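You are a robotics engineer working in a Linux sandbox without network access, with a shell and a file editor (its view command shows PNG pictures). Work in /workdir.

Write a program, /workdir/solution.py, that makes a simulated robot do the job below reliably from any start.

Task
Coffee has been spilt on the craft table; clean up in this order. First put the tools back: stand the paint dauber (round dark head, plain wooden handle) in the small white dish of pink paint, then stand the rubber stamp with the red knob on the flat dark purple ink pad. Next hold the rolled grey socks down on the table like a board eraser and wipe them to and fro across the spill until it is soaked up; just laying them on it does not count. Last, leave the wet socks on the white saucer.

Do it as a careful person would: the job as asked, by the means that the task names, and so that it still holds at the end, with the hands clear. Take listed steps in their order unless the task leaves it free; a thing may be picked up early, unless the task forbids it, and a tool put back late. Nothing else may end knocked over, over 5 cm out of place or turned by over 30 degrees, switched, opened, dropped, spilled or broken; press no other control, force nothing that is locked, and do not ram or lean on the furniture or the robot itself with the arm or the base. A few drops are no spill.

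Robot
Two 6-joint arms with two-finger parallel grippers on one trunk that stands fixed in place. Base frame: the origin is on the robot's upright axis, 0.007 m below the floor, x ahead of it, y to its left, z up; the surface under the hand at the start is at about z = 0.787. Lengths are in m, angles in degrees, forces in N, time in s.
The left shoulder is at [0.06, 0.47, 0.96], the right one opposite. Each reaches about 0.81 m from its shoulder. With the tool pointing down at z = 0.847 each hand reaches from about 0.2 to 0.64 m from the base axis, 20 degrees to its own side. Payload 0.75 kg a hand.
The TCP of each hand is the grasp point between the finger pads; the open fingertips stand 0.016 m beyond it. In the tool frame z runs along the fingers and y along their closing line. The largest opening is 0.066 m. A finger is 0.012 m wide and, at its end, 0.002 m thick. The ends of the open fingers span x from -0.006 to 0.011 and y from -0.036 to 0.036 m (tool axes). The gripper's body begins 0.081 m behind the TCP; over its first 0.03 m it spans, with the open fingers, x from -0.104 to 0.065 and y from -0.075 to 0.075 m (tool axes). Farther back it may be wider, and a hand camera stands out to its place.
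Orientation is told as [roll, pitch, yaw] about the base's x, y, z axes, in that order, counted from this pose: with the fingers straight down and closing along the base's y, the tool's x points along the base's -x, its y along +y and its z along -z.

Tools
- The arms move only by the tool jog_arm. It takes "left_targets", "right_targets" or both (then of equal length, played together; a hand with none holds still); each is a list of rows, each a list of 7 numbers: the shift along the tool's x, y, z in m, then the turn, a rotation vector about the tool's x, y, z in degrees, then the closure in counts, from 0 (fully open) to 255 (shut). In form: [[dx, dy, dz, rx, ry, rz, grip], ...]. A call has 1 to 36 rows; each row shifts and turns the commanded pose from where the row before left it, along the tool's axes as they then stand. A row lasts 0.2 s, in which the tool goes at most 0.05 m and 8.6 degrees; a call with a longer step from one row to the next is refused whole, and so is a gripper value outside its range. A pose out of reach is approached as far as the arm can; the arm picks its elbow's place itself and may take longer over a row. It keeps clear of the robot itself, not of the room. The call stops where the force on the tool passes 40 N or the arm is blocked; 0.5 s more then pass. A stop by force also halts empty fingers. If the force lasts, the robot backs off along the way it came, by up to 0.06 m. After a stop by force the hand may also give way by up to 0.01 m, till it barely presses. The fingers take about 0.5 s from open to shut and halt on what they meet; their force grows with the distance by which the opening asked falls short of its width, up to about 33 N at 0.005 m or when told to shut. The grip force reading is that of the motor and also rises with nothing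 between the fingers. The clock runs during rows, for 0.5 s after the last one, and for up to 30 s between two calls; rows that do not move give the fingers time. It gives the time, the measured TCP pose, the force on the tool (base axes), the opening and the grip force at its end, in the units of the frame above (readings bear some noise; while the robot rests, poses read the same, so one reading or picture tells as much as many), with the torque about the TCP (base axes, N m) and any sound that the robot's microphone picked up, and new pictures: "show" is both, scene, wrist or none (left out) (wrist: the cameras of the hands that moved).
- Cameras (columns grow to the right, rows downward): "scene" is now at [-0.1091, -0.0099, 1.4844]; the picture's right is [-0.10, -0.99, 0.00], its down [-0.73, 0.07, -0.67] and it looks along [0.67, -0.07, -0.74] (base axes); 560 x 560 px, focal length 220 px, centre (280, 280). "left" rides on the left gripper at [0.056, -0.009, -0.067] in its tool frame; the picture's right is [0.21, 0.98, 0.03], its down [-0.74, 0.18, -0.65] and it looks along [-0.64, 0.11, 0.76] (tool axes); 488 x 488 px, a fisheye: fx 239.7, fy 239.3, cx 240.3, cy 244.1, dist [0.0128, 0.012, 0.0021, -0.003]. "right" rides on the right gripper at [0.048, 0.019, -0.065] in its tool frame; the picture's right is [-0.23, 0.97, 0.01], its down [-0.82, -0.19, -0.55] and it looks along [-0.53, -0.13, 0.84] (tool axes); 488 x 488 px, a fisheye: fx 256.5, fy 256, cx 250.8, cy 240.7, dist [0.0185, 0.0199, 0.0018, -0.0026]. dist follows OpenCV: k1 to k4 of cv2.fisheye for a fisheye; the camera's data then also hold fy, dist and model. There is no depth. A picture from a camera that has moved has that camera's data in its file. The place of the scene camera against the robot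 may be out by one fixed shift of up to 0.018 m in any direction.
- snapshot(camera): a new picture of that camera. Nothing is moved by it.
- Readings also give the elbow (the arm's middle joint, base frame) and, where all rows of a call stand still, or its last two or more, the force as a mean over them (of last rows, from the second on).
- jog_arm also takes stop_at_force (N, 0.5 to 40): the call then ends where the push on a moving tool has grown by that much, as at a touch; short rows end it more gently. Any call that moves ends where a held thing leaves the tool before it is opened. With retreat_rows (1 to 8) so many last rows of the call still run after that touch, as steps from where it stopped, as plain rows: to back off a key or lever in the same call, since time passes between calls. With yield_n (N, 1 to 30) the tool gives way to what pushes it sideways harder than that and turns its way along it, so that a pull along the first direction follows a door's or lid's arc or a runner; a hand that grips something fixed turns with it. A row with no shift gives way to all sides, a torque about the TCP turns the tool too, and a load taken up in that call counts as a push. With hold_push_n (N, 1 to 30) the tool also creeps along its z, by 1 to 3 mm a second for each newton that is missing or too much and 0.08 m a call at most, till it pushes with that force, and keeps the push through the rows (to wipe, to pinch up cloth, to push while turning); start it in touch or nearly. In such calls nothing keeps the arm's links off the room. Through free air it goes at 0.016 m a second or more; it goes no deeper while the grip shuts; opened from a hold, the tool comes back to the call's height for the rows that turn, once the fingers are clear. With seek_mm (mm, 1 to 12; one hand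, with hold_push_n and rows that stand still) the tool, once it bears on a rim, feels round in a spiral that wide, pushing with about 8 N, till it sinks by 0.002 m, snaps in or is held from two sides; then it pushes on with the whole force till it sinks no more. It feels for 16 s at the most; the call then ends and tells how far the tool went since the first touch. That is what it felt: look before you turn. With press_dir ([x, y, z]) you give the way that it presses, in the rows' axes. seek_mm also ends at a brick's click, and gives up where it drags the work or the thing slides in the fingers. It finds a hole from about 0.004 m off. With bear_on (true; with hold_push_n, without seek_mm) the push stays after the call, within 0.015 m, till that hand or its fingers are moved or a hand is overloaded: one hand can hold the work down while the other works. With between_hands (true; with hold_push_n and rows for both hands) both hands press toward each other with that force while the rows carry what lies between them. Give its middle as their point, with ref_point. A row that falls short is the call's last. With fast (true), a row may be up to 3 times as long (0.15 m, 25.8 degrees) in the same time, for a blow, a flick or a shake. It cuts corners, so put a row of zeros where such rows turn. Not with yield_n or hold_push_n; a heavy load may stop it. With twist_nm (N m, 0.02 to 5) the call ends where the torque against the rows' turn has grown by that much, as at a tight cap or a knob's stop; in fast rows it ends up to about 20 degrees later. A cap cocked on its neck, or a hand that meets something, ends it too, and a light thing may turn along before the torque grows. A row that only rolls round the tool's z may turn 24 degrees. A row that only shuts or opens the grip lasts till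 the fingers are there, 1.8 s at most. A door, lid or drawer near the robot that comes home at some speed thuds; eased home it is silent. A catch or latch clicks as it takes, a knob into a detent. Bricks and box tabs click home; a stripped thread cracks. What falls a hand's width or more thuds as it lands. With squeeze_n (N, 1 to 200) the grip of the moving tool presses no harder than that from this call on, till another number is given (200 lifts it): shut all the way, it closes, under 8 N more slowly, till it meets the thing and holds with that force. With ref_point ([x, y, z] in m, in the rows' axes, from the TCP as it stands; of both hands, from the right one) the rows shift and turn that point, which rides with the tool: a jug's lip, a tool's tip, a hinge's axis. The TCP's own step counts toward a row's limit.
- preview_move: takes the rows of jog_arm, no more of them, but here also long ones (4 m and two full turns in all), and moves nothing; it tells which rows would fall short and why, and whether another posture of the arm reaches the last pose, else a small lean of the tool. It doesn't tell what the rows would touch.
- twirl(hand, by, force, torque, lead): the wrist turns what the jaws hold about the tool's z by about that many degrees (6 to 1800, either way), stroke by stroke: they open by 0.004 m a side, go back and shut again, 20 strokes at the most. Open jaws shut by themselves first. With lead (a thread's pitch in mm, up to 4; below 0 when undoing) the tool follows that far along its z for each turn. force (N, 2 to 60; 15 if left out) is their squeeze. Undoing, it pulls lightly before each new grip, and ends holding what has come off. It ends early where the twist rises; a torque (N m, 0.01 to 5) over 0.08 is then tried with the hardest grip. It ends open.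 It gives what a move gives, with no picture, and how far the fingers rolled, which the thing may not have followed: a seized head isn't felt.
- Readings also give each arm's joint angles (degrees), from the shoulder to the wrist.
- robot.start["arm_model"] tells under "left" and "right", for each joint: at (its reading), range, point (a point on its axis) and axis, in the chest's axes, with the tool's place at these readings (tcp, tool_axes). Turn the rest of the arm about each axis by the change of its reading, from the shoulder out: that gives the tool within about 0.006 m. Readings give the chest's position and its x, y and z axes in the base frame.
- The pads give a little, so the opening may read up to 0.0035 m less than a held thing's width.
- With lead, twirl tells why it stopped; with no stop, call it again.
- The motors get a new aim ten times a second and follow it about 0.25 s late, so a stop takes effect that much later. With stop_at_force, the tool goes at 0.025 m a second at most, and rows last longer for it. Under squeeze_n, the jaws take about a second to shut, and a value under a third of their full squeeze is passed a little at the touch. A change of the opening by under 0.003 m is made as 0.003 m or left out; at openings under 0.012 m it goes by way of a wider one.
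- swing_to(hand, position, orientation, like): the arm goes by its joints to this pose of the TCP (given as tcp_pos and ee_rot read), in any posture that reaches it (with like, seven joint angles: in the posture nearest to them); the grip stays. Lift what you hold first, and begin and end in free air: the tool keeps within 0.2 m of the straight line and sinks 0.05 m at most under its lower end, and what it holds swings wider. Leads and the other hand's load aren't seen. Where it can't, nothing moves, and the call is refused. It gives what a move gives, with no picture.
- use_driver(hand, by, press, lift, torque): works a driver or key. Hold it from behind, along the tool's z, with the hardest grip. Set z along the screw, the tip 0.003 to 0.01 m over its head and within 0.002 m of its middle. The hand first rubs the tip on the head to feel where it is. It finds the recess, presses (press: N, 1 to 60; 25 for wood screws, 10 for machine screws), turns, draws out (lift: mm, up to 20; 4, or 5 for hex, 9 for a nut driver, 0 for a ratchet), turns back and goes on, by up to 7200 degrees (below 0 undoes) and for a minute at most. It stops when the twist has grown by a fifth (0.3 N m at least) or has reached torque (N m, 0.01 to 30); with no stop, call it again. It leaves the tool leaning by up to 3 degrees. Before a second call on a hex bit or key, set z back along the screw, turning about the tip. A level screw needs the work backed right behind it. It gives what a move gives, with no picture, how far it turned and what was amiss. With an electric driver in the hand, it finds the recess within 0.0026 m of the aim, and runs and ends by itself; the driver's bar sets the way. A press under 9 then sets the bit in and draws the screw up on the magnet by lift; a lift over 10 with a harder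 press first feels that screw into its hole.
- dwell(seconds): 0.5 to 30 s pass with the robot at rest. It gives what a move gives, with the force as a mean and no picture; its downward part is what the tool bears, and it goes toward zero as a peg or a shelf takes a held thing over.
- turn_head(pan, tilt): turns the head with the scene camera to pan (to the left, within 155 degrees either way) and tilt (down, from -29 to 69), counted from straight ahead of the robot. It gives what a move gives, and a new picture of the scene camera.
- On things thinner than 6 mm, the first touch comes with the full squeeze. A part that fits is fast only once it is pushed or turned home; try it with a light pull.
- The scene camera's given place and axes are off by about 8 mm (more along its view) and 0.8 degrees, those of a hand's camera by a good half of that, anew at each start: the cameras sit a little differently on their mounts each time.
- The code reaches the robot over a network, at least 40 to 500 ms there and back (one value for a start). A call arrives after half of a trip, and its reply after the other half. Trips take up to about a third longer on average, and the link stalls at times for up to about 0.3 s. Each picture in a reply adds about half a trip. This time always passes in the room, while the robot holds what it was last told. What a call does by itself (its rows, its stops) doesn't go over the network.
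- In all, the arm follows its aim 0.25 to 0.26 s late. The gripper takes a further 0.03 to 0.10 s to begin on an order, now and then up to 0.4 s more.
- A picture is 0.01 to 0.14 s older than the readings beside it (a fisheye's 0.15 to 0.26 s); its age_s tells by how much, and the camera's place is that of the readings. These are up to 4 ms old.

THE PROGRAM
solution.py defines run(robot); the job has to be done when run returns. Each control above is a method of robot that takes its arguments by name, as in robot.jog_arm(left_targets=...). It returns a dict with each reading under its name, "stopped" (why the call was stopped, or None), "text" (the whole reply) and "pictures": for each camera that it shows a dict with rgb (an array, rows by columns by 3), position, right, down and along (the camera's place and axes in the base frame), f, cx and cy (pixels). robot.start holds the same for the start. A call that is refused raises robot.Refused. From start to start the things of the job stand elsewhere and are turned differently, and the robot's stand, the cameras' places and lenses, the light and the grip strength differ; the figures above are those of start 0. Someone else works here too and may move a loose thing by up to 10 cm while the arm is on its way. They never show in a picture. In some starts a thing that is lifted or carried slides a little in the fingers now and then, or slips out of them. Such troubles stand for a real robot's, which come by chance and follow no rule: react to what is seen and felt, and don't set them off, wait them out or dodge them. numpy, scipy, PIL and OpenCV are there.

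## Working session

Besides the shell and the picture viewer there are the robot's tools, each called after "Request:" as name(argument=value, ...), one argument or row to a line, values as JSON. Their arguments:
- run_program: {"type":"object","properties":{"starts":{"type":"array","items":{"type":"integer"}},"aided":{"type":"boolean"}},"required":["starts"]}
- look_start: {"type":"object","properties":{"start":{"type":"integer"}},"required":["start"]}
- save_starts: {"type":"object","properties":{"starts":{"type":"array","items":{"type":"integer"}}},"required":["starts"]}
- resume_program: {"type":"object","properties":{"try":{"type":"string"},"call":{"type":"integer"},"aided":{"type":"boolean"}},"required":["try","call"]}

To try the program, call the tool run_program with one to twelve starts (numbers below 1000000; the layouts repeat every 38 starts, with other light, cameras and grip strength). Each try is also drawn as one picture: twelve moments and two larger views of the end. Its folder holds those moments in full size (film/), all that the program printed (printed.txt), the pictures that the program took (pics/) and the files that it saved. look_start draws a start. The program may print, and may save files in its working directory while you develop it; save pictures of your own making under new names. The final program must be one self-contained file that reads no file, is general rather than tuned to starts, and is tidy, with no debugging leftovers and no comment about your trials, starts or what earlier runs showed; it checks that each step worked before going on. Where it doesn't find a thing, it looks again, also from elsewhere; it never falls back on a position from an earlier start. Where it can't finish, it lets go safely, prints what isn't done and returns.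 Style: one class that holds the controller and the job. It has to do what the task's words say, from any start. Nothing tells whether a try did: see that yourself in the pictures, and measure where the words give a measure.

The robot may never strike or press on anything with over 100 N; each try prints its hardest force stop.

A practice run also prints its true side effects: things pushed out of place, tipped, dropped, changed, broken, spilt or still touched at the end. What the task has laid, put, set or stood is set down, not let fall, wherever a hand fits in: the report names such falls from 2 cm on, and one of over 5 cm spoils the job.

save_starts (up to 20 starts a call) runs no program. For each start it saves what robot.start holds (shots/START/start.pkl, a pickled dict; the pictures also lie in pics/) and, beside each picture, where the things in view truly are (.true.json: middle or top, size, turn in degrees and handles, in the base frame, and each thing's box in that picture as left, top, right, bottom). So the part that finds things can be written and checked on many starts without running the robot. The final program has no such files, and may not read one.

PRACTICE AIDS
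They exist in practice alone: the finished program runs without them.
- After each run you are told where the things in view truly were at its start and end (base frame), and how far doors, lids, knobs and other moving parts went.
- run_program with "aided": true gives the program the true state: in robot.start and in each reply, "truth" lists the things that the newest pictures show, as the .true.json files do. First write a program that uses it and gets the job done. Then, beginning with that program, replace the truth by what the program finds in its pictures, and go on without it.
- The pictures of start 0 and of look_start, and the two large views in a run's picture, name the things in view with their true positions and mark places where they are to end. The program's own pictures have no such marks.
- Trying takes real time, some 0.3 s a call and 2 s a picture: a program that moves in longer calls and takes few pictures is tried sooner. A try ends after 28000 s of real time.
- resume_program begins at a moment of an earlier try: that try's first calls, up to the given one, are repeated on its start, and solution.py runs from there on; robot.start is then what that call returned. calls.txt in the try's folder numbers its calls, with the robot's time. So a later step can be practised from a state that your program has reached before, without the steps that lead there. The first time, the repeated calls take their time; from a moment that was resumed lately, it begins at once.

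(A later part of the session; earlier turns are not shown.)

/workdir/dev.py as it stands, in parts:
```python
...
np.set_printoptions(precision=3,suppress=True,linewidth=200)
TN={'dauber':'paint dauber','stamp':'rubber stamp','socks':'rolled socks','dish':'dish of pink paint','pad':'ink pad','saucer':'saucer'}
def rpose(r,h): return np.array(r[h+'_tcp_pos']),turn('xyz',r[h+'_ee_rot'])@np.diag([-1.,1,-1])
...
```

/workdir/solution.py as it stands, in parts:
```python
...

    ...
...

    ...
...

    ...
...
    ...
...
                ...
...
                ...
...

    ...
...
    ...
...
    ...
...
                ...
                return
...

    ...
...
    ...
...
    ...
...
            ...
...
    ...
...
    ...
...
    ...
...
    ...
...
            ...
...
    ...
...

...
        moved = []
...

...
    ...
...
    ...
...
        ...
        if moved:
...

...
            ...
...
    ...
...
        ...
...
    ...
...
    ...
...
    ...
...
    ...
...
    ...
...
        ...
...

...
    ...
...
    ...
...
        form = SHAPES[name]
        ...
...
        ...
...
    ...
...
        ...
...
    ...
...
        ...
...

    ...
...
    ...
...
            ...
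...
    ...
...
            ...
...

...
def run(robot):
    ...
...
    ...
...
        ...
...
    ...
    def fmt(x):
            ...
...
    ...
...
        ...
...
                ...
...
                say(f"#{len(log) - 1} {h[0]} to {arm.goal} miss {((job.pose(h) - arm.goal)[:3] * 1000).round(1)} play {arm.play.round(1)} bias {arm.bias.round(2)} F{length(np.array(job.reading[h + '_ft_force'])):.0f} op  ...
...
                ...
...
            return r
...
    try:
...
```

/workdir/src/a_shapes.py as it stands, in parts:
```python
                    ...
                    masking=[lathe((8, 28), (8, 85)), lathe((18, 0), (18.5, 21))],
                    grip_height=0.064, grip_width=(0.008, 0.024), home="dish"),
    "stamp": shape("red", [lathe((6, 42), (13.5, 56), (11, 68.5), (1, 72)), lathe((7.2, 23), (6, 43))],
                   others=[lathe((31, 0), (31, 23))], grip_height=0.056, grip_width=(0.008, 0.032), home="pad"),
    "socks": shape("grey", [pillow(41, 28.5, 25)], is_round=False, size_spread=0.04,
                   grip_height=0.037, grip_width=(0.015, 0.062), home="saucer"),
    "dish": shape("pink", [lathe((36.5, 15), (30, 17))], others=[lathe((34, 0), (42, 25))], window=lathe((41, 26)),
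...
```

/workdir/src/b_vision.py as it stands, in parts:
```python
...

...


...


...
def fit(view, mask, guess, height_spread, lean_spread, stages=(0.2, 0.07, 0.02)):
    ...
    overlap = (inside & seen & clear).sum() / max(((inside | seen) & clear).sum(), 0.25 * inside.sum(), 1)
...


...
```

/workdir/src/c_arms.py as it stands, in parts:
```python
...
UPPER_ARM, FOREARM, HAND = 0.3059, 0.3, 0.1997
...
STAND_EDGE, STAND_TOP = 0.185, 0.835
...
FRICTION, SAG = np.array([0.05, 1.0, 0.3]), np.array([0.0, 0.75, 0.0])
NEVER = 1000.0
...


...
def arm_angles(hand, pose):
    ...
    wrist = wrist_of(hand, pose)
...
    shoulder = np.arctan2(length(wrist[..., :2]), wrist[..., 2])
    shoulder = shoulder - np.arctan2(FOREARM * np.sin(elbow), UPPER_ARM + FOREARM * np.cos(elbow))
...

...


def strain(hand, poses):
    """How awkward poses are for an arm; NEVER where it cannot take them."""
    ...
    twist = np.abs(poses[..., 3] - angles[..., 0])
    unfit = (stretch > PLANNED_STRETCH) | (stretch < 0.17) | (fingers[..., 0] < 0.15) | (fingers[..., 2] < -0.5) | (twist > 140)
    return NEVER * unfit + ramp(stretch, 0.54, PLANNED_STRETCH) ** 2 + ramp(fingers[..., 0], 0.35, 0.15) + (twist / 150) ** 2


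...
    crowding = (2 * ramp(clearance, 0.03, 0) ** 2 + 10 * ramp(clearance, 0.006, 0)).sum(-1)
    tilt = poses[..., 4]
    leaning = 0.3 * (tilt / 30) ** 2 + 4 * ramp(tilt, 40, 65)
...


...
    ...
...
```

```bash
cd /workdir && ls src && python3 - <<'EOF'
c=open('src/c_arms.py').read()
c=c.replace('LONGEST_STRETCH = 0.588','PLANNED_STRETCH, LONGEST_STRETCH = 0.585, 0.596')
c=c.replace('''    elbow = np.arccos(np.clip((length(wrist) ** 2 - UPPER_ARM ** 2 - FOREARM ** 2) / (2 * UPPER_ARM * FOREARM), -1, 0.97))
''','''    stretch = np.clip(length(wrist), 0.1, LONGEST_STRETCH)
    elbow = np.arccos((stretch ** 2 - UPPER_ARM ** 2 - FOREARM ** 2) / (2 * UPPER_ARM * FOREARM))
''')
c=c.replace('(stretch > LONGEST_STRETCH)','(stretch > PLANNED_STRETCH)').replace('ramp(stretch, 0.54, LONGEST_STRETCH)','ramp(stretch, 0.54, PLANNED_STRETCH)')
i=c.index('def grip_costs')
c=c[:i]+'''def grip_costs(hand, poses, room, shift):
    """What it costs to come down to poses with the hand open: the arm's strain and nearness to other things."""
    stages = np.array([poses, drawn_back(poses, 0.03)])
    clearance = lookup(room, hand_points(stages, 2 * OPEN_HALF) - shift).min((0, -1))
    crowding = (2 * ramp(clearance, 0.03, 0) ** 2 + 10 * ramp(clearance, 0.006, 0)).sum(-1)
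    tilt = poses[..., 4]
    leaning = 0.3 * (tilt / 30) ** 2 + 4 * ramp(tilt, 40, 65)
    return strain(hand, poses) + crowding + leaning


def wiping_lanes(wet, pivot):
    """A line over wet points in steps of one row: to and fro along arcs about the pivot, from the inside out."""
    radii, angles = length(wet - pivot), bearing(wet - pivot)
    spread = max(np.ptp(radii) / 2 - 0.012, 0)
    line = []
    for radius in (radii.min() + radii.max()) / 2 + np.linspace(-spread, spread, int(np.ceil(2 * spread / LANE_PITCH)) + 1):
        covered = angles[np.abs(radii - radius) <= max(0.03, np.abs(radii - radius).min())]
        half = max(np.radians(np.ptp(covered)) * radius / 2 + 0.01, 0.04)
        steps = np.linspace(-half, half, int(2 * half / WIPE_STRIDE) + 2)
        arc = pivot + radius * turn("z", (covered.min() + covered.max()) / 2 + np.degrees(steps / radius))[:, :2, 0]
        if line:
            line += list(np.linspace(line[-1], arc[0], int(length(arc[0] - line[-1]) / WIPE_STRIDE) + 2))
        line += [*arc, *arc[::-1]]
    return np.array(line)
'''
c=c.replace('NEVER = 1000.0\n','NEVER = 1000.0\nLANE_PITCH, WIPE_STRIDE, WIPE_PRESS = 0.04, 0.016, 0.007\n')
c=c.replace('''def shifted(pose, shift):
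    return pose + np.r_[shift, 0, 0]


''','')
open('src/c_arms.py','w').write(c)
b=open('src/b_vision.py').read()
b=b.replace('''def thing_at(name, foot, axes, match=0.0):
    return SimpleNamespace(name=name, foot=np.array(foot, float), axes=np.array(axes, float), match=match, size=1.0)
''','''def thing_at(name, foot, axes, size=1.0, match=0.0, in_view=0.0):
    return SimpleNamespace(name=name, foot=np.array(foot, float), axes=axes, size=size, match=match, in_view=in_view)


def lean_of(thing):
    return np.degrees(np.arccos(np.clip(thing.axes[2, 2], -1, 1)))
''')
b=b.replace('''    found = thing_at(guess.name, centre - axes @ form.centre * size, axes, overlap)
    found.size = size
    return found
''','''    in_view = (inside & clear).sum() / max(inside.sum(), 1)
    return thing_at(guess.name, centre - axes @ form.centre * size, axes, size, overlap, in_view)
''')
open('src/b_vision.py','w').write(b)
EOF
cat > src/d_job.py <<'EOF'


# ---------------------------------------------------------------- the controller and the job

TILTS = np.arange(0.0, 66.0, 5.0)
RELAY_COST = 1.5
ATTEMPTS = 10
OPEN, SHUT = 0, 255
ROWS_A_CALL = 36


class TableCleaner:
    """Drives the robot through the job. A step that fails raises RuntimeError and is tried anew after a fresh look."""

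    def __init__(self, robot):
        self.robot = robot
        self.reading = robot.start
        self.arms = {hand: SimpleNamespace(grip=OPEN, bias=-SAG, mount=np.zeros(3), calibrated=False) for hand in SIDES}
        for hand, arm in self.arms.items():
            self.take_up_pose(hand)
            arm.aim, arm.aim_known = self.tcp(hand), True
        self.gains = {}
        self.things = {}
        self.misses = {name: [] for name in SHAPES}
        self.shifts = []
        self.held = None
        self.at_home = set()
        self.wet, self.spill, self.clutter, self.free = np.zeros((4, *CELLS.shape[:2]), bool)
        self.wiping_begun = False
        self.wiping_rounds = dict.fromkeys(SIDES, 0)

    # ------------------------------------------------------------ moving

    def tcp(self, hand):
        return np.array(self.reading[f"{hand}_tcp_pos"]), turn("xyz", self.reading[f"{hand}_ee_rot"]) @ DOWN

    def pose(self, hand):
        return np.r_[self.tcp(hand)[0], self.arms[hand].goal[3:]]

    def opening(self, hand):
        return self.reading[f"{hand}_opening"]

    def holds(self, hand):
        return self.held is not None and self.held.hand == hand

    def take_up_pose(self, hand):
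        """Go on from where the arm is read to be, when its command is not known."""
        arm = self.arms[hand]
        tcp, tool = self.tcp(hand)
        heading = wrap(bearing(tool[:, 1]) - 90 - bearing(tcp - SHOULDERS[hand])) + bearing(tcp - SHOULDERS[hand])
        fingers = tool[:, 2] @ turn("z", heading)
        arm.goal = np.r_[tcp, heading, np.degrees(np.arctan2(fingers[0], -fingers[2]))]
        arm.play = np.zeros(3)
        arm.aim, arm.aim_known = with_lead(hand, arm.goal, arm.bias), False

    def rows_to(self, hand, pose):
        arm = self.arms[hand]
        (old_tcp, tool), arm.aim = arm.aim, with_lead(hand, pose, arm.bias + FRICTION * arm.play)
        shift, rotation = arm.aim[0] - old_tcp, spin_of(tool.T @ arm.aim[1])
        count = int(max(length(shift) / 0.049, np.degrees(length(rotation)) / 8.5)) + 1
        return [[*(shift / count @ tool @ spin(rotation * row / count)).tolist(), *np.degrees(rotation / count).tolist(), arm.grip]
                for row in range(count)]

    def jog(self, hand, rows, show="none"):
        for first in range(0, len(rows), ROWS_A_CALL):
            self.reading = self.robot.jog_arm(**{f"{hand}_targets": rows[first:first + ROWS_A_CALL]},
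                                              show=show if first + ROWS_A_CALL >= len(rows) else "none")
            if self.reading["stopped"]:
                self.take_up_pose(hand)
                raise RuntimeError(f"the {hand} arm was stopped ({self.reading['stopped']})")
            if self.holds(hand) and self.opening(hand) < SHAPES[self.held.name].grip_width[0]:
                self.take_up_pose(hand)
                self.let_go()
                raise RuntimeError("it slipped out of the fingers")
        return self.reading.get("pictures")

    def rest(self, hand, rows, show="none"):
        return self.jog(hand, [[0, 0, 0, 0, 0, 0, self.arms[hand].grip]] * rows, show)

    def follow(self, hand, start, poses, show="none"):
        """Play one pose a row, with each joint's command led by its friction in the way that it turns."""
        arm = self.arms[hand]
        rows = []
        for pose, turned in zip(poses, np.diff(arm_angles(hand, np.array([start, *poses])), axis=0)):
            arm.play = np.clip(arm.play + np.clip(turned / 0.1, -1, 1), -1, 1)
            rows += self.rows_to(hand, pose)
        arm.goal = np.array(poses[-1])
        return self.jog(hand, rows + [[0, 0, 0, 0, 0, 0, arm.grip]] * (0 if show == "none" else 2), show)

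    def move(self, hand, *goals, stride=0.02, bulge=0.0, show="none"):
        """Go through free air by way of the goals, and learn from where the arm comes to rest."""
        stops = [self.pose(hand), *goals]
        poses = np.vstack([eased(hand, a, b, stride, bulge) for a, b in zip(stops, stops[1:])])
        pictures = self.follow(hand, stops[0], poses, show)
        missing = arm_angles(hand, goals[-1]) - arm_angles(hand, self.pose(hand))
        self.arms[hand].bias = np.clip(self.arms[hand].bias + 0.7 * missing, -SAG - 1.2, -SAG + 1.2)
        return pictures

    def lower_to_touch(self, hand, pose):
        """Come down on `pose` in small steps until the held thing bears and the arm stays behind its command."""
        self.move(hand, pose + 0.014 * RISE, stride=0.01)
        least = self.pose(hand)[2] - self.arms[hand].goal[2]
        for rise in np.arange(0.01, -0.035, -0.004):
            self.follow(hand, self.arms[hand].goal, [pose + (rise + 0.002) * RISE, pose + rise * RISE])
            held_up = self.pose(hand)[2] - self.arms[hand].goal[2]
            least = min(least, held_up)
            if held_up - least > (0.004 if rise < 0 else 0.008):
                return
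        raise RuntimeError("nothing bore it where it was to be set down")

    def set_grip(self, hand, grip):
        self.arms[hand].grip = grip
        self.rest(hand, 3)

    def let_go(self):
        """Open the holding hand; the thing is next looked for where the hand had it."""
        hand, thing = self.held.hand, self.held_thing()
        thing.foot -= self.shift(hand, thing.foot)
        self.things[thing.name] = thing_at(thing.name, at_height(thing.foot, ROUGH_TABLE_Z), turn("z", bearing(thing.axes[:, 0])))
        self.held = None
        self.set_grip(hand, OPEN)

    def park(self, hand):
        """Take an empty hand up and out of the scene camera's way."""
        arm = self.arms[hand]
        goal = np.array([0.33, SHOULDERS[hand][1], 1.05, 0, 0])
        if arm.grip != OPEN:
            self.set_grip(hand, OPEN)
        if length(arm.goal - goal) > 0.01:
            pose = self.pose(hand)
            self.move(hand, drawn_back(pose, max(ROUGH_TABLE_Z + 0.15 - pose[2], 0)), goal, stride=0.03)
        self.confirm_aim(hand)

    def confirm_aim(self, hand):
        """Make the arm's command known again after a stop."""
        arm = self.arms[hand]
        if not arm.aim_known:
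            tcp, tool = arm.aim
            self.reading = self.robot.swing_to(hand=hand, position=tcp.tolist(), like=self.reading[f"{hand}_joint angles"],
                                               orientation=Rotation.from_matrix(tool @ DOWN).as_euler("xyz", degrees=True).tolist())
            arm.aim_known = True

    def carry(self, goal, show="none"):
        """Take the held thing to a pose, round the tall things where that saves lifting it over them."""
        hand = self.held.hand
        start, shift = self.pose(hand), self.shift(hand, goal)
        tops = ROUGH_TABLE_Z + shift[2] + ndimage.maximum_filter(self.heights(self.held.name), 9)
        load = np.vstack(body_of(self.held))
        routes = []
        for bulge in (0, -0.05, -0.1, -0.15):
            way = glide(hand, start, goal, np.linspace(0, 1, 30), bulge)
            points = np.concatenate([hand_points(way, self.opening(hand)).reshape(len(way), -1, 3),
                                     way[:, None, :3] + load @ tool_axes(way).swapaxes(1, 2)], 1)
            height = max((lookup(tops, points - shift) + 0.022 + way[:, None, 2] - points[..., 2]).max(), goal[2])
            routes.append((height - 0.15 * bulge, height, bulge))
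        _, height, bulge = min(routes)
        if height > start[2] + 0.004:
            self.move(hand, start + (height - start[2]) * RISE, stride=0.015)
        self.confirm_aim(hand)
        pictures = self.move(hand, goal + (height - goal[2]) * RISE, bulge=bulge, show="none" if height > goal[2] else show)
        return self.move(hand, goal, stride=0.015, show=show) if height > goal[2] else pictures

    # ------------------------------------------------------------ looking

    def shift(self, hand, place):
        """What to add to a place on the scene camera's map to get the place at which a hand finds it."""
        if not self.shifts:
            return np.zeros(3)
        weights = [(1 if by == hand else 0.1) / (0.05 + length(at[:2] - place[:2])) ** 2 for by, at, _ in self.shifts]
        return np.average([shift for _, _, shift in self.shifts], axis=0, weights=weights)

    def held_thing(self):
        tcp, tool = self.tcp(self.held.hand)
        return thing_at(self.held.name, tcp + tool @ self.held.foot, tool @ self.held.axes)

    def hold(self, hand, thing):
        """Note how a thing sits in the hand."""
        tcp, tool = self.tcp(hand)
        self.held = thing_at(thing.name, (thing.foot - tcp) @ tool, tool.T @ thing.axes)
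        self.held.hand = hand

    def view(self, camera, pictures=None):
        """A camera's picture, ready for finding things, with the robot itself blanked out."""
        picture = (pictures or self.robot.snapshot(camera=camera)["pictures"])[camera]
        if camera not in self.gains:
            self.gains[camera] = white_balance(np.asarray(picture["rgb"], np.uint8))
        if camera == "scene":
            view = make_view(picture, self.gains[camera], 0)
            parts = [part for hand in SIDES for part in arm_parts(hand, self.reading[f"{hand}_elbow"], *self.tcp(hand))]
            view.hidden |= silhouette(view, parts + (body_of(self.held_thing()) if self.held else []), 9)
        else:
            tcp, tool = self.tcp(camera)
            view = make_view(picture, self.gains[camera], tool @ self.arms[camera].mount)
            finger = np.vstack([FINGER, FINGER_ROOT]) + (0, self.opening(camera) / 2, 0)
            view.hidden |= silhouette(view, [tcp + finger * (1, side, 1) @ tool.T for side in (1, -1)], 2)
        view.hidden |= meet_level(view, view.rays, STAND_TOP)[..., 0] < STAND_EDGE
        return view

    def calibrate(self, hand):
        """Find the hand camera's true place and its colour cast, with the open fingers seen against the room."""
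        pictures = self.robot.start["pictures"]
        picture = pictures[hand] if hand in pictures else self.robot.snapshot(camera=hand)["pictures"][hand]
        self.gains[hand] = white_balance(np.asarray(picture["rgb"], np.uint8))
        mount, contrast = mount_error(picture, *self.tcp(hand))
        if contrast > 0.3:
            self.arms[hand].mount = mount

    def level_of(self, name):
        return ROUGH_TABLE_Z + (SHAPES[SHAPES[name].home].seat if name in self.at_home else 0)

    def update_things(self, view):
        """Enter what the scene camera shows in the map; the names of the things that have moved."""
        moved = []
        for name in SHAPES:
            if self.held and name == self.held.name:
                continue
            old, level = self.things.get(name), self.level_of(name)
            allowed = sum(around(miss, 0.03) for miss in self.misses[name]) < 2
            if old:
                thing = find(view, name, level, allowed & around(old.foot, 0.17), thing_at(name, at_height(old.foot, level), old.axes))
            else:
                thing = find(view, name, level, allowed)
            if thing and thing.in_view > 0.5:
                if old and length(thing.foot[:2] - old.foot[:2]) > 0.02:
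                    moved.append(name)
                self.things[name] = thing
            if name in self.things:
                view.hidden |= silhouette(view, body_of(self.things[name]), 1)
        return moved

    def update_table(self, view):
        """Map where the table is wet, free or cluttered; what is hidden stays as it was last seen."""
        seen = from_above(view, np.ones(view.hidden.shape), ROUGH_TABLE_Z) > 0.99
        coffee, wood, bare = (from_above(view, mask, ROUGH_TABLE_Z) > 0.5
                              for mask in (colour_mask(view, "coffee"), colour_mask(view, "wood"), view.bare))
        if not self.wiping_begun:
            self.spill = ndimage.binary_fill_holes(largest_patch(ndimage.binary_opening(coffee | self.wet & ~seen, iterations=2)))
        self.wet = np.where(seen, coffee, self.wet) & (distance_from(self.spill) < 0.025)
        self.clutter = ndimage.binary_opening(np.where(seen, ~bare, self.clutter), iterations=2) & ~self.spill
        self.free = ndimage.binary_closing(np.where(seen, bare, self.free))

    def survey(self):
        """Clear the view and map the table; things that are not found are searched for from elsewhere."""
        for hand in sorted(SIDES, key=self.holds):
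            if self.holds(hand):
                middle = CELLS[self.spill].mean(0)[1] if self.spill.any() else 0
                place = np.array([0.4, middle + 0.29 * SIDES[hand], ROUGH_TABLE_Z + 0.09])
                self.carry(np.r_[place, bearing(place - SHOULDERS[hand]), min(self.arms[hand].goal[4], 30)])
            else:
                self.park(hand)
        for pan in (None, 0, -25, 20):
            pictures = None if pan is None else self.robot.turn_head(pan=pan, tilt=50)["pictures"]
            view = self.view("scene", pictures)
            self.update_things(view)
            self.update_table(view)
            if len(self.things) == len(SHAPES):
                break
        else:
            self.search_with_hands()
        self.at_home = {name for name in self.at_home if self.is_over_home(name)}

    def is_over_home(self, name):
        home = SHAPES[name].home
        if name not in self.things or home not in self.things:
            return False
        return length((self.things[name].foot - self.things[home].foot)[:2]) < SHAPES[home].leeway + 0.01

    def search_with_hands(self):
        for hand, side in SIDES.items():
            for y in (0.58, 0.33, 0.08):
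                missing = [name for name in SHAPES if name not in self.things]
                if not missing:
                    break
                place = np.array([0.38, side * y, ROUGH_TABLE_Z + 0.2])
                view = self.view(hand, self.move(hand, np.r_[place, 0, 0], stride=0.03, show="wrist"))
                for name in missing:
                    thing = find(view, name, ROUGH_TABLE_Z, around(place, 0.35))
                    if thing and thing.match > GOOD_MATCH and thing.in_view > 0.7:
                        thing.foot = at_height(thing.foot - self.shift(hand, thing.foot), ROUGH_TABLE_Z)
                        self.things[name] = thing
            self.park(hand)

    def place_of(self, name):
        if name not in self.things:
            raise RuntimeError(f"the {name} was not found")
        return self.things[name]

    def check_unmoved(self, pictures):
        moved = self.update_things(self.view("scene", pictures))
        if moved:
            raise RuntimeError(f"the {moved[0]} has moved")

    def sight(self, hand, view, name):
        """Find a mapped thing with a hand's camera, and note how far off the map is there."""
        mapped = self.place_of(name)
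        expected = thing_at(name, mapped.foot + self.shift(hand, mapped.foot), mapped.axes)
        thing = find(view, name, expected.foot[2], around(expected.foot, 0.08), expected)
        if thing is None or thing.match < GOOD_MATCH:
            self.misses[name].append(self.things.pop(name).foot)
            raise RuntimeError(f"the hand's camera does not show the {name} where it was expected")
        self.shifts.append((hand, mapped.foot, thing.foot - mapped.foot))
        return thing

    def sight_again(self, view, thing):
        again = fit(view, colour_mask(view, SHAPES[thing.name].colour), thing, 0.012, 4 if thing.name in TOOLS else 1.5)
        if again.match < GOOD_MATCH or length(again.foot - thing.foot) > 0.035:
            raise RuntimeError(f"the {thing.name} is no longer where it was")
        return again

    # ------------------------------------------------------------ planning

    def heights(self, without):
        """How high things stand on each cell of the map."""
        heights = 0.035 * self.clutter
        heights[CELLS[..., 0] + self.shift(None, np.array([STAND_EDGE, 0]))[0] < STAND_EDGE] = STAND_TOP - ROUGH_TABLE_Z
        for name, thing in self.things.items():
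            for part in body_of(thing) if name != without else []:
                heights = np.maximum(heights, footprint(part) * (part[:, 2].max() - ROUGH_TABLE_Z))
        return heights

    def room(self, without):
        """The distance from each point over the table to the nearest thing."""
        return ndimage.distance_transform_edt(self.heights(without)[..., None] < np.arange(0, 0.15, CELL)) * CELL

    def grips(self, hand, name, feet, tilts, room, along=None):
        """For each foot and tilt, the cost of the best heading and its pose; `along` fixes the heading's line."""
        feet = np.atleast_2d(feet)
        shift = self.shift(hand, feet.mean(0))
        outward = bearing(feet - SHOULDERS[hand])[:, None, None]
        twists = np.arange(-75, 76, 15) if along is None else wrap(along + np.array([0, 180]) - outward)
        poses = grip_poses(name, feet[:, None, None] + shift, outward + twists, np.array(tilts)[:, None])
        costs = grip_costs(hand, poses, room, shift)
        return costs.min(-1), np.take_along_axis(poses, costs.argmin(-1)[..., None, None], -2)[..., 0, :]

    def wet_beyond(self, hand, tilts):
        """For each tilt, the wet cells that the socks cannot reach in that hand."""
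        reach = PLANNED_STRETCH + 0.015 + HAND * np.sin(np.radians(tilts))
        return length(CELLS[self.wet] - SHOULDERS[hand][:2]) > np.atleast_1d(reach)[:, None]

    def home_grips(self, hand, name, tilts, room):
        home = SHAPES[name].home
        costs, poses = self.grips(hand, name, self.place_of(home).foot + SHAPES[home].seat * UP, tilts, room)
        if name == "socks" and self.may_wipe(other_hand(hand)):
            costs = costs + 20 * (self.wet_beyond(hand, tilts).any(1) | (not self.may_wipe(hand) and not self.is_soaked_up()))
        return costs[0], poses[0]

    def relay_grips(self, hand, name, tilts, room):
        """For each tilt, the best free spot at which the other hand can take the thing over: cost and pose."""
        blocked = ~self.free | (self.heights(name) > 0)
        radius = 0.04 if name == "socks" else 0.03
        penalty = 8 * ramp(distance_from(blocked) - radius, 0.04, 0.005) ** 2 + 4 * ramp(distance_from(self.wet) - radius, 0.015, -0.015)
        usable = (distance_from(blocked) > radius + 0.005) & (np.abs(CELLS[..., 1]) < 0.22) & (CELLS[..., 0] < 0.6)
        usable &= (np.indices(usable.shape) % 4 == 0).all(0)
        if not usable.any():
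            return np.full(len(tilts), NEVER), np.zeros((len(tilts), 5))
        spots, along = at_height(CELLS[usable], ROUGH_TABLE_Z), None if SHAPES[name].is_round else 90
        taker, few_tilts = other_hand(hand), TILTS[1:10:2]
        home = SHAPES[name].home
        onward = self.grips(taker, name, spots, few_tilts, room, along)[0]
        onward = onward + self.grips(taker, name, self.place_of(home).foot + SHAPES[home].seat * UP, few_tilts, room)[0]
        costs, poses = self.grips(hand, name, spots, tilts, room, along)
        costs = costs + (RELAY_COST + penalty[usable] + onward.min(1))[:, None]
        if name == "socks" and self.may_wipe(hand):
            costs = costs + 5 * (self.wet_beyond(hand, tilts) & self.wet_beyond(taker, 20)).any(1)
        return costs.min(0), poses[costs.argmin(0), np.arange(len(tilts))]

    def plan_pick(self, name):
        """The hand and the pose with which the whole errand is easiest."""
        thing, room = self.place_of(name), self.room(name)
        options = []
        for hand in SIDES:
            costs, poses = self.grips(hand, name, thing.foot, TILTS, room, None if SHAPES[name].is_round else bearing(thing.axes[:, 0]))
            fit_tilts = costs[0] < min(costs.min() + 8, NEVER)
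            if fit_tilts.any():
                onward = [plan(hand, name, TILTS[fit_tilts], room)[0] for plan in (self.home_grips, self.relay_grips)]
                totals = costs[0, fit_tilts] + np.min(onward, 0)
                options.append((totals.min(), hand, poses[0, fit_tilts][totals.argmin()]))
        cost, hand, pose = min(options, key=lambda option: option[0], default=(NEVER, None, None))
        if cost >= NEVER:
            raise RuntimeError("it is out of reach")
        return hand, pose

    def plan_strokes(self, margin):
        """Lines of poses that wipe what this hand can reach, keeping the socks `margin` away from other things."""
        hand = self.held.hand
        shift = self.shift(hand, CELLS[self.spill].mean(0))

        def poses_at(places):
            feet = at_height(places, ROUGH_TABLE_Z) + shift
            return self.holding_poses(feet, bearing(feet - SHOULDERS[hand]))

        near = distance_from(self.wet) < 0.09
        poses = poses_at(CELLS[near])
        standing = self.heights("socks") > 0
        gaps = distance_from(standing) - distance_from(~standing)
        socks = poses[:, None, :3] + body_of(self.held)[0] @ tool_axes(poses).swapaxes(1, 2)
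        hand_room = lookup(self.room("socks"), hand_points(poses, self.opening(hand)) - shift + 0.003 * UP).min((1, 2))
        allowed = near.copy()
        allowed[near] = (strain(hand, poses) < NEVER) & (lookup(gaps, socks - shift).min(1) > margin) & (hand_room > 0.01)
        if not allowed.any():
            return []
        distance, nearest = ndimage.distance_transform_edt(~allowed, CELL, return_indices=True)
        wet = self.wet & (distance < 0.045)
        groups, count = ndimage.label(distance_from(wet) < 0.025)
        strokes = []
        for group in range(1, count + 1):
            line = wiping_lanes(CELLS[wet & (groups == group)], (SHOULDERS[hand] - shift)[:2])
            cells = tuple(np.clip(np.round((line - ZONE_LOW) / CELL).astype(int), 0, np.array(wet.shape) - 1).T)
            line = np.where(allowed[cells][:, None], line, CELLS[nearest[0][cells], nearest[1][cells]])
            pieces = np.split(line, 1 + np.flatnonzero(length(np.diff(line, axis=0)) > 0.045))
            strokes += [poses_at(piece) for piece in pieces if length(np.ptp(piece, axis=0)) > 0.015]
        return strokes

    def holding_poses(self, feet, headings):
        """The poses in which the held thing stands upright at `feet`."""
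        upright = self.held.axes[:, 2]
        poses = np.stack(np.broadcast_arrays(*np.moveaxis(feet, -1, 0), headings, np.degrees(np.arctan2(-upright[0], -upright[2]))), -1)
        poses[..., :3] -= tool_axes(poses) @ self.held.foot
        return poses

    # ------------------------------------------------------------ the steps

    def pick(self, name):
        """Steer the fingers round a thing by the hand's camera and take it."""
        form = SHAPES[name]
        hand, pose = self.plan_pick(name)
        pictures = self.move(hand, drawn_back(pose, 0.08) + 0.04 * RISE, drawn_back(pose, 0.08), stride=0.03, show="both")
        self.check_unmoved(pictures)
        thing = self.sight(hand, self.view(hand, pictures), name)
        heading = pose[3] if form.is_round else pose[3] + wrap(bearing(thing.axes[:, 0]) - pose[3], 180)

        def goal_at(rise):
            foot = point_of(thing, form.grip_height * UP) - form.grip_height * UP
            return drawn_back(grip_poses(name, foot, heading, pose[4]), rise)

        if length(wrist_of(hand, goal_at(0))) > LONGEST_STRETCH - 0.004:
            raise RuntimeError("it stands further off than planned")
        for rise, tolerance in ((0.04, 0.005), (0, 0.004)):
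            for _ in range(4):
                thing = self.sight_again(self.view(hand, self.move(hand, goal_at(rise), stride=0.012, show="wrist")), thing)
                if length((goal_at(rise) - self.pose(hand))[:3] * (1, 1, 0.7)) < tolerance:
                    break
        self.set_grip(hand, SHUT)
        if not form.grip_width[0] < self.opening(hand) < form.grip_width[1]:
            raise RuntimeError("the fingers did not close on it")
        tcp, tool = self.tcp(hand)
        foot = at_height(tcp + tool @ PINCH, thing.foot[2])
        self.hold(hand, thing_at(name, foot, turn("z", heading)))

    def deliver(self):
        """Set the held thing down in its place, or else where the other hand can take it on."""
        hand, name = self.held.hand, self.held.name
        home, room = SHAPES[name].home, self.room(name)
        tilts = self.holding_poses(np.zeros((1, 3)), 0)[:, 4]
        (home_cost, home_pose), (relay_cost, relay_pose) = (plan(hand, name, tilts, room) for plan in (self.home_grips, self.relay_grips))
        goes_home = home_cost[0] <= relay_cost[0]
        if min(home_cost[0], relay_cost[0]) >= NEVER:
            raise RuntimeError(f"the {home} is out of reach")
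        pose = home_pose[0] if goes_home else relay_pose[0]
        foot = pose[:3] + tool_axes(pose) @ PINCH - SHAPES[name].grip_height * UP
        pictures = self.carry(drawn_back(self.holding_poses(foot, pose[3]), 0.05 if goes_home and name in TOOLS else 0.035), show="both")
        self.check_unmoved(pictures)
        if name in TOOLS:
            view = self.view(hand, pictures)
            self.hold(hand, self.sight_again(view, self.held_thing()))
            if goes_home:
                view.hidden |= silhouette(view, body_of(self.held_thing()), 5)
                seat = self.sight(hand, view, home)
                foot = point_of(seat, SHAPES[home].seat * UP)
                self.move(hand, self.holding_poses(foot, pose[3]) + 0.035 * RISE, stride=0.012)
        self.lower_to_touch(hand, self.holding_poses(foot, pose[3]))
        self.follow(hand, self.pose(hand), [self.pose(hand)])
        self.let_go()
        pictures = self.move(hand, drawn_back(self.pose(hand), 0.07), stride=0.012, show="wrist")
        if goes_home and name in TOOLS:
            self.check_standing(self.view(hand, pictures), thing_at(name, foot, np.eye(3)), seat)
        if goes_home:
            self.at_home.add(name)

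    def check_standing(self, view, tool, seat):
        tool = self.sight_again(view, tool)
        view.hidden |= silhouette(view, body_of(tool), 3)
        seat = self.sight_again(view, seat)
        if lean_of(tool) > 18 or length((tool.foot - seat.foot)[:2]) > SHAPES[seat.name].leeway:
            raise RuntimeError(f"it does not stand well on the {seat.name}")

    def is_soaked_up(self):
        return self.wiping_begun and self.wet.sum() <= 0.015 * self.spill.sum()

    def may_wipe(self, hand):
        return self.wet.sum() > 1 and self.wiping_rounds[hand] < len(WIPE_MARGINS)

    def wipe(self):
        """Rub the held socks over the wet places, look, and go over what is left."""
        hand = self.held.hand
        while self.may_wipe(hand):
            strokes = self.plan_strokes(WIPE_MARGINS[self.wiping_rounds[hand]])
            for stroke in strokes:
                self.check_unmoved(self.carry(stroke[0] + 0.025 * RISE, show="scene"))
                self.wiping_begun = True
                self.lower_to_touch(hand, stroke[0])
                lowest = self.pose(hand)[2] - 0.006
                for piece in np.array_split(stroke, len(stroke) // 24 + 1):
                    piece[:, 2] = max(self.pose(hand)[2], lowest) - WIPE_PRESS
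                    self.follow(hand, self.arms[hand].goal, piece)
            self.wiping_rounds[hand] += 1
            if strokes:
                self.survey()

    def bring_home(self, name):
        for _ in range(ATTEMPTS):
            try:
                self.survey()
                if name in self.at_home:
                    return True
                if not self.held:
                    self.pick(name)
                if name == "socks":
                    self.wipe()
                self.deliver()
            except (RuntimeError, self.robot.Refused) as setback:
                print(f"{name}: {setback}")
        return False

    def give_up(self):
        """Put down what is held, where it is, and clear the hands."""
        for hand in SIDES:
            try:
                if self.holds(hand):
                    self.lower_to_touch(hand, self.holding_poses(self.things[self.held.name].foot, self.pose(hand)[3]))
            except (RuntimeError, self.robot.Refused) as setback:
                print(setback)

    def run(self):
        for hand in SIDES:
            self.calibrate(hand)
        if not all(self.bring_home(name) for name in ERRANDS):
            self.give_up()
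        undone = [f"the {name} not on the {SHAPES[name].home}" for name in ERRANDS if name not in self.at_home]
        undone += [] if self.is_soaked_up() else ["the coffee not soaked up"]
        print("Not done: " + "; ".join(undone) if undone else "Done.")


def run(robot):
    TableCleaner(robot).run()
EOF
python3 - <<'EOF'
c=open('/workdir/src/c_arms.py').read()
c=c.replace('''def strain(hand, poses):''','''def arm_parts(hand, elbow, tcp, tool):
    """Convex parts that enclose an arm."""
    joints = [SHOULDERS[hand] - 0.1 * UP, SHOULDERS[hand], np.array(elbow), tcp - HAND * tool[:, 2]]
    cube = block(45, 45, -45, 45)
    gripper = np.vstack([block(10, 38, 0, 16), block(85, 75, -170, -70) - (0.02, 0, 0)])
    return [np.vstack([a + cube, b + cube]) for a, b in zip(joints, joints[1:])] + [tcp + gripper @ tool.T]


def strain(hand, poses):''')
open('/workdir/src/c_arms.py','w').write(c)
d=open('/workdir/src/d_job.py').read()
d=d.replace('ATTEMPTS = 10\n','ATTEMPTS = 10\nWIPE_MARGINS = (0.012, 0.007, 0.002, -0.003, -0.008)\n')
open('/workdir/src/d_job.py','w').write(d)
EOF
cat > debug_tail.py <<'EOF'


# ================= development only
def run(robot):
    import pickle, time, traceback
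    np.set_printoptions(precision=3, suppress=True, linewidth=220)
    TN = {'dauber':'paint dauber','stamp':'rubber stamp','socks':'rolled socks','dish':'dish of pink paint','pad':'ink pad','saucer':'saucer'}
    out = open('trace.txt', 'w'); log = []; truth = {}; depth = [0]; maps = []
    def say(*a): print(' ' * depth[0], *a, file=out, flush=True)
    def note(r, what):
        for t in r.get('truth', []):
            if not (t['name'] == 'rubber stamp' and t['centre'][1] < -.6): truth[t['name']] = t
        log.append(dict(what=what, r={k: v for k, v in r.items() if k not in ('pictures', 'truth')}, truth=dict(truth),
                        pics={c: {k: v for k, v in p.items() if k != 'rgb'} for c, p in (r.get('pictures') or {}).items()}))
    class Proxy:
        start = robot.start; Refused = robot.Refused
        def __getattr__(s, n):
            def call(**kw):
                r = getattr(robot, n)(**kw); note(r, n)
                extra = [l for l in r['text'].split('\n') if not l.startswith(('left_','right_','chest','head','time','right joints','left joints'))]
                if n != 'snapshot' and (r['stopped'] or extra): say('!!', len(log) - 1, n, r['stopped'], extra)
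                return r
            return call
    note(robot.start, 'start')
    job = TableCleaner(Proxy())
    def fmt(x):
        if isinstance(x, SimpleNamespace) and hasattr(x, 'foot'):
            t = truth.get(TN[x.name]); e = ''
            if t: e = f" err {((x.foot - [*t['centre'][:2], t['foot_top_z'][0]]) * 1000).round()} truetilt {t['tilt']}"
            return f"<{x.name} {x.foot} m{x.match:.2f} v{x.in_view:.2f} lean {lean_of(x):.0f} yaw {bearing(x.axes[:, 0]):.0f}{e}>"
        if isinstance(x, (SimpleNamespace, dict)): return '.'
        if isinstance(x, np.ndarray): return str(x) if x.size < 7 else f'arr{x.shape}'
        if isinstance(x, (list, tuple)): return '(' + ' '.join(map(fmt, x)) + ')'
        return str(x)
    def trace(name, enter):
        f = getattr(job, name)
        def g(*a, **k):
            if enter: say(f"#{len(log) - 1} t{job.reading['time']} > {name}", *map(fmt, a))
            depth[0] += 1
            try: r = f(*a, **k)
            except Exception as e: say('xx', name, repr(e)); raise
            finally: depth[0] -= 1
            if name == 'follow':
                h = a[0]; arm = job.arms[h]
                say(f"#{len(log) - 1} {h[0]} to {arm.goal} miss {((job.pose(h) - arm.goal)[:3] * 1000).round(1)} play {arm.play.round(1)} bias {arm.bias.round(2)} F{length(np.array(job.reading[h + '_ft_force'])):.0f} op {job.opening(h)}")
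            elif name == 'update_things':
                say(f"#{len(log) - 1} scene moved {r}"); [say('    ', fmt(t)) for t in job.things.values()]
            elif name == 'update_table':
                say('wet', job.wet.sum(), 'of', job.spill.sum()); maps.append((len(log) - 1, job.wet, job.spill, job.clutter, job.free, dict(job.things)))
            elif name == 'plan_strokes':
                say('strokes', fmt(r)); maps.append((len(log) - 1, [s.copy() for s in r]))
            elif not enter: say(f"#{len(log) - 1} {name} =", fmt(r))
            return r
        setattr(job, name, g)
    for n in 'survey pick deliver wipe lower_to_touch let_go set_grip search_with_hands stand_up'.split():
        if hasattr(job, n): trace(n, True)
    for n in 'follow update_things update_table sight sight_again plan_pick plan_strokes'.split(): trace(n, False)
    try:
        globals().get('EXPERIMENT', lambda j, say, truth: j.run())(job, say, truth)
    except Exception:
        traceback.print_exc(); say(traceback.format_exc())
    finally:
        say('mounts', {h: a.mount for h, a in job.arms.items()}, 'cpu', time.process_time(), 'time', job.reading['time'])
        pickle.dump(dict(log=log, maps=maps, gains=job.gains, mounts={h: a.mount for h, a in job.arms.items()}), open('log.pkl', 'wb'))
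EOF
cat > build.sh <<'EOF'
#!/bin/bash
# ./build.sh [extra files appended]
cd /workdir && cat src/[a-z]_*.py "$@" > solution.py && python3 -c "import ast;ast.parse(open('solution.py').read())" && wc -l solution.py
EOF
chmod +x build.sh && ./build.sh debug_tail.py
cat > t7.py <<'EOF'
# offline: plan on the saved starts with true places
from dev import *
class R: Refused=KeyError
for s in range(20):
    d,th=shot(s); r=R(); r.start=d
    j=TableCleaner(r); t0=time.time()
    v=j.view('scene',d['pictures']); j.update_things(v); j.update_table(v)
    off=j.things['saucer'].foot[:2]-th['saucer']['centre'][:2]
    j.free|=(from_above(v,np.ones(v.hidden.shape),.78)<.99)&(CELLS[...,0]>.3)
    for n,t in th.items(): j.things[n]=thing_at(n,at_height(t['centre'][:2]+off,.78),turn('z',t['yaw']+90*(n=='socks')))
    j.shifts=[('right',np.zeros(3),at_height(-off,0))]
    out=f'{s} wet{j.wet.sum()}'
    for n in ERRANDS:
        h,p=j.plan_pick(n); room=j.room(n)
        c=grip_costs(h,p,room,j.shift(h,p))
        (hc,hp),(rc,rp)=j.home_grips(h,n,[p[4]],room),j.relay_grips(h,n,[p[4]],room)
        out+=f" | {n[:3]} {h[0]} hd{p[3]:.0f} t{p[4]:.0f} c{c:.1f} home{hc[0]:.1f} relay{rc[0]:.1f}"+(f"@{rp[0,:2].round(2)}" if rc<hc else '')
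        if n!='socks': j.things[n].foot=j.things[SHAPES[n].home].foot+SHAPES[SHAPES[n].home].seat*UP
    print(out,round(time.time()-t0,1))
EOF
python3 t7.py
```

```text
a_shapes.py
b_vision.py
c_arms.py
1152 solution.py
0 wet1091 | dau r hd49 t45 c3.3 home2.4 relay4.6 | sta r hd31 t20 c0.1 home1001.1 relay1.7@[0.34 0.06] | soc r hd20 t30 c2.0 home1015.6 relay18.1@[ 0.34 -0.12] 2.5
1 wet1084 | dau l hd-56 t40 c1.4 home0.7 relay1003.4 | sta l hd-48 t40 c1.1 home0.7 relay1003.2 | soc r hd7 t25 c1.3 home1036.9 relay14.7@[ 0.38 -0.13] 3.2
2 wet1075 | dau r hd39 t20 c0.1 home0.5 relay4.2 | sta r hd29 t20 c0.1 home1001.2 relay2.4@[0.43 0.02] | soc r hd88 t35 c2.5 home12.8 relay18.5 3.4
3 wet1012 | dau r hd17 t25 c0.3 home0.6 relay7.9 | sta r hd78 t40 c0.7 home1.0 relay5.5 | soc r hd54 t50 c5.1 home6.2 relay26.0 3.4
4 wet1037 | dau r hd77 t35 c0.5 home1.1 relay7.3 | sta r hd76 t40 c0.7 home1.5 relay2.8 | soc r hd-28 t0 c1.0 home14.0 relay17.7 3.0
5 wet945 | dau r hd16 t25 c0.2 home1.2 relay6.0 | sta r hd1 t30 c0.4 home0.6 relay2.0 | soc r hd103 t50 c4.4 home6.4 relay40.5 3.4
6 wet1079 | dau r hd22 t40 c0.6 home1.0 relay3.5 | sta r hd33 t15 c0.1 home1001.1 relay1.6@[0.31 0.06] | soc r hd36 t5 c1.1 home1036.0 relay17.5@[ 0.31 -0.18] 3.3
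7 wet1032 | dau r hd70 t30 c0.4 home1001.5 relay2.3@[0.29 0.14] | sta l hd-31 t25 c0.4 home0.2 relay1002.8 | soc r hd-58 t0 c1.3 home1034.2 relay13.9@[ 0.32 -0.15] 4.4
8 wet1122 | dau r hd38 t30 c0.3 home0.6 relay4.2 | sta r hd31 t0 c0.0 home1001.5 relay4.2@[ 0.29 -0.1 ] | soc r hd113 t50 c4.2 home6.1 relay30.7 3.3
9 wet990 | dau r hd26 t40 c0.9 home1.3 relay2.8 | sta r hd35 t35 c0.5 home1001.4 relay1.9@[0.35 0.11] | soc r hd97 t30 c1.7 home1015.6 relay17.7@[0.36 0.09] 2.9
10 wet1049 | dau r hd19 t0 c0.0 home0.2 relay1003.5 | sta r hd11 t10 c0.0 home0.1 relay3.2 | soc r hd-24 t0 c1.0 home13.6 relay14.0 3.0
11 wet989 | dau l hd-51 t40 c1.1 home0.7 relay1003.3 | sta l hd-28 t35 c1.1 home0.5 relay1002.9 | soc r hd97 t0 c1.3 home1034.2 relay13.8@[ 0.3  -0.15] 4.1
12 wet1096 | dau r hd38 t25 c0.2 home0.6 relay2.8 | sta r hd27 t0 c0.0 home1001.6 relay2.1@[ 0.29 -0.01] | soc r hd-79 t50 c4.3 home6.2 relay41.3 3.1
13 wet1072 | dau r hd41 t30 c0.3 home0.6 relay8.2 | sta r hd94 t45 c1.7 home2.4 relay4.6 | soc r hd77 t50 c5.0 home6.1 relay23.5 2.6
14 wet1116 | dau r hd24 t20 c0.1 home0.5 relay2.7 | sta r hd48 t35 c0.4 home0.5 relay2.0 | soc r hd162 t45 c3.3 home8.5 relay22.4 3.1
15 wet1083 | dau r hd71 t40 c0.6 home1.4 relay5.0 | sta r hd25 t25 c0.3 home0.4 relay2.7 | soc r hd-31 t0 c1.1 home1034.2 relay17.9@[ 0.36 -0.12] 3.7
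16 wet1130 | dau l hd-45 t40 c0.9 home0.8 relay5.7 | sta r hd31 t15 c0.1 home1001.1 relay2.5@[0.29 0.07] | soc r hd67 t10 c1.2 home1037.1 relay15.7@[ 0.33 -0.17] 3.8
17 wet1004 | dau r hd54 t20 c0.5 home1001.4 relay3.9@[ 0.34 -0.15] | sta r hd63 t40 c0.7 home1001.9 relay2.4@[0.48 0.07] | soc r hd-13 t20 c1.5 home1037.6 relay16.8@[ 0.34 -0.17] 3.4
18 wet1068 | dau r hd-9 t35 c0.5 home0.8 relay2.9 | sta r hd41 t15 c0.1 home1001.1 relay1.6@[0.3  0.03] | soc r hd85 t50 c4.1 home6.4 relay26.8 3.8
19 wet861 | dau r hd-6 t45 c1.6 home2.5 relay5.9 | sta r hd-51 t0 c0.2 home1001.0 relay3.6@[ 0.34 -0.16] | soc r hd27 t30 c1.7 home14.6 relay16.6 3.1
```

```bash
cd /workdir && python3 - <<'EOF'
a=open('src/a_shapes.py').read()
a=a.replace('grip_width=(0.008, 0.024), home="dish"','grip_width=(0.008, 0.024), most_tilt=55, home="dish"')
a=a.replace('others=[lathe((31, 0), (31, 23))], grip_height=0.056, grip_width=(0.008, 0.032), home="pad"','others=[lathe((31, 0), (31, 23))],\n                   grip_height=0.056, grip_width=(0.008, 0.032), most_tilt=55, home="pad"')
a=a.replace('grip_width=(0.015, 0.062), home="saucer"','grip_width=(0.015, 0.062), most_tilt=35, home="saucer"')
open('src/a_shapes.py','w').write(a)
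d=open('src/d_job.py').read()
d=d.replace('TILTS = np.arange(0.0, 66.0, 5.0)\n','')
d=d.replace('''    def heights(self, without):''','''    def heights(self, *without):''').replace('if name != without else []','if name not in without else []')
d=d.replace('''    def room(self, without):
        """The distance from each point over the table to the nearest thing."""
        return ndimage.distance_transform_edt(self.heights(without)[..., None] < np.arange(0, 0.15, CELL)) * CELL''',
'''    def room(self, *without):
        """The distance from each point over the table to the nearest thing."""
        return ndimage.distance_transform_edt(self.heights(*without)[..., None] <= np.arange(0, 0.15, CELL)) * CELL''')
d=d.replace('other_hand(hand), TILTS[1:10:2]','other_hand(hand), np.arange(5, SHAPES[name].most_tilt + 1, 10)')
d=d.replace('''        thing, room = self.place_of(name), self.room(name)
        options = []
        for hand in SIDES:
            costs, poses = self.grips(hand, name, thing.foot, TILTS, room, None if SHAPES[name].is_round else bearing(thing.axes[:, 0]))''',
'''        form, thing = SHAPES[name], self.place_of(name)
        room, tilts = self.room(name, form.home), np.arange(0, form.most_tilt + 1, 5)
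        options = []
        for hand in SIDES:
            costs, poses = self.grips(hand, name, thing.foot, tilts, room, None if form.is_round else bearing(thing.axes[:, 0]))''').replace('TILTS[fit_tilts]','tilts[fit_tilts]')
d=d.replace('''        home, room = SHAPES[name].home, self.room(name)
''','''        home = SHAPES[name].home
        room = self.room(name, home)
''')
d=d.replace('''        penalty = 8 * ramp(distance_from(blocked) - radius, 0.04, 0.005) ** 2 + 4 * ramp(distance_from(self.wet) - radius, 0.015, -0.015)
''','''        penalty = 8 * ramp(distance_from(blocked) - radius, 0.04, 0.005) ** 2
        if name in TOOLS:
            penalty += 5 * ramp(distance_from(self.wet) - radius, 0.02, -0.01)
''')
open('src/d_job.py','w').write(d)
c=open('src/c_arms.py').read()
c=c.replace('leaning = 0.3 * (tilt / 30) ** 2 + 4 * ramp(tilt, 40, 65)','leaning = 0.5 * ((tilt - 15) / 25) ** 2 + 3 * ramp(tilt, 40, 55)')
open('src/c_arms.py','w').write(c)
EOF
python3 t7.py; ./build.sh debug_tail.py
```

```text
0 wet1091 | dau r hd49 t40 c2.3 home1001.7 relay3.5@[0.34 0.06] | sta r hd31 t20 c0.0 home1001.0 relay1.5@[0.34 0.06] | soc r hd20 t30 c0.9 home1015.5 relay15.0@[ 0.36 -0.  ] 2.5
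1 wet1084 | dau l hd-56 t40 c1.3 home0.7 relay1003.4 | sta l hd-48 t40 c1.1 home0.7 relay1003.1 | soc r hd7 t25 c0.1 home1036.8 relay15.1@[ 0.36 -0.01] 3.4
2 wet1075 | dau r hd39 t20 c0.0 home0.4 relay4.6 | sta r hd29 t20 c0.0 home1001.0 relay2.8@[0.43 0.02] | soc r hd88 t25 c0.4 home16.1 relay14.9@[ 0.29 -0.06] 3.4
3 wet1012 | dau r hd47 t25 c0.3 home0.5 relay9.6 | sta r hd78 t40 c0.7 home0.9 relay6.4 | soc r hd54 t20 c0.2 home16.5 relay14.8@[ 0.32 -0.11] 3.4
4 wet1037 | dau r hd2 t30 c0.2 home0.7 relay7.5 | sta r hd76 t40 c0.6 home1.5 relay2.8 | soc r hd-28 t10 c0.1 home16.1 relay14.8@[ 0.29 -0.13] 2.8
5 wet945 | dau r hd16 t25 c0.1 home0.6 relay6.1 | sta r hd1 t30 c0.2 home0.4 relay1.7 | soc r hd103 t15 c0.2 home1017.6 relay14.8@[ 0.31 -0.09] 3.0
6 wet1079 | dau r hd22 t40 c0.6 home0.9 relay3.3 | sta r hd33 t15 c0.0 home1001.0 relay1.5@[0.31 0.06] | soc r hd36 t15 c0.0 home1017.6 relay14.8@[ 0.31 -0.04] 3.0
7 wet1032 | dau r hd40 t25 c0.3 home1001.3 relay2.0@[ 0.31 -0.1 ] | sta l hd-31 t25 c0.3 home0.1 relay1002.6 | soc r hd-58 t15 c0.4 home1037.6 relay15.0@[ 0.32 -0.02] 4.2
8 wet1122 | dau r hd38 t30 c0.2 home0.5 relay4.7 | sta r hd31 t15 c0.0 home1001.3 relay4.5@[0.29 0.04] | soc r hd113 t35 c0.7 home13.2 relay15.3 3.2
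9 wet990 | dau r hd26 t40 c0.8 home1.3 relay2.5 | sta r hd35 t30 c0.5 home1001.2 relay1.7@[0.32 0.11] | soc r hd97 t15 c0.3 home1017.6 relay14.9@[ 0.34 -0.04] 2.8
10 wet1049 | dau r hd4 t15 c0.0 home0.3 relay1003.2 | sta r hd11 t15 c0.0 home0.0 relay3.0 | soc r hd-24 t10 c0.5 home16.1 relay15.4@[ 0.3  -0.13] 2.8
11 wet989 | dau l hd-51 t40 c1.0 home0.7 relay1003.3 | sta l hd-28 t35 c1.0 home0.5 relay1002.8 | soc r hd97 t15 c0.3 home1037.6 relay14.8@[ 0.3  -0.11] 3.9
12 wet1096 | dau r hd38 t25 c0.1 home0.5 relay2.5 | sta r hd27 t15 c0.0 home1001.3 relay1.8@[ 0.29 -0.01] | soc r hd-79 t35 c0.8 home12.8 relay15.2 3.1
13 wet1072 | dau r hd41 t30 c0.2 home0.5 relay9.4 | sta r hd94 t45 c2.0 home2.4 relay4.5 | soc r hd77 t20 c0.2 home16.5 relay14.8@[ 0.33 -0.11] 2.6
14 wet1116 | dau r hd24 t20 c0.0 home0.4 relay2.4 | sta r hd48 t35 c0.3 home0.4 relay1.9 | soc r hd162 t30 c1.0 home14.7 relay15.0 3.0
15 wet1083 | dau r hd11 t40 c0.6 home1.3 relay4.6 | sta r hd25 t25 c0.1 home0.2 relay2.4 | soc r hd-31 t15 c0.2 home1017.6 relay14.9@[ 0.34 -0.1 ] 3.4
16 wet1130 | dau l hd-45 t40 c0.9 home0.8 relay6.1 | sta r hd31 t15 c0.0 home1001.0 relay3.0@[0.29 0.07] | soc r hd67 t15 c0.1 home1037.6 relay14.8@[ 0.33 -0.03] 3.6
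17 wet1004 | dau r hd-6 t40 c1.0 home1001.7 relay3.8@[0.48 0.09] | sta r hd63 t40 c0.6 home1001.7 relay2.7@[0.48 0.09] | soc r hd-13 t20 c0.1 home1037.5 relay14.9@[ 0.36 -0.03] 3.2
18 wet1068 | dau r hd6 t30 c0.2 home0.8 relay2.2 | sta r hd41 t15 c0.0 home1001.0 relay1.5@[0.3  0.03] | soc r hd85 t15 c0.3 home1017.6 relay14.8@[ 0.31 -0.03] 3.5
19 wet861 | dau r hd39 t25 c0.1 home1001.3 relay4.0@[ 0.34 -0.16] | sta r hd-51 t15 c0.3 home1001.0 relay3.3@[ 0.34 -0.16] | soc r hd27 t25 c0.1 home16.0 relay14.9@[ 0.36 -0.1 ] 3.1
1156 solution.py
```

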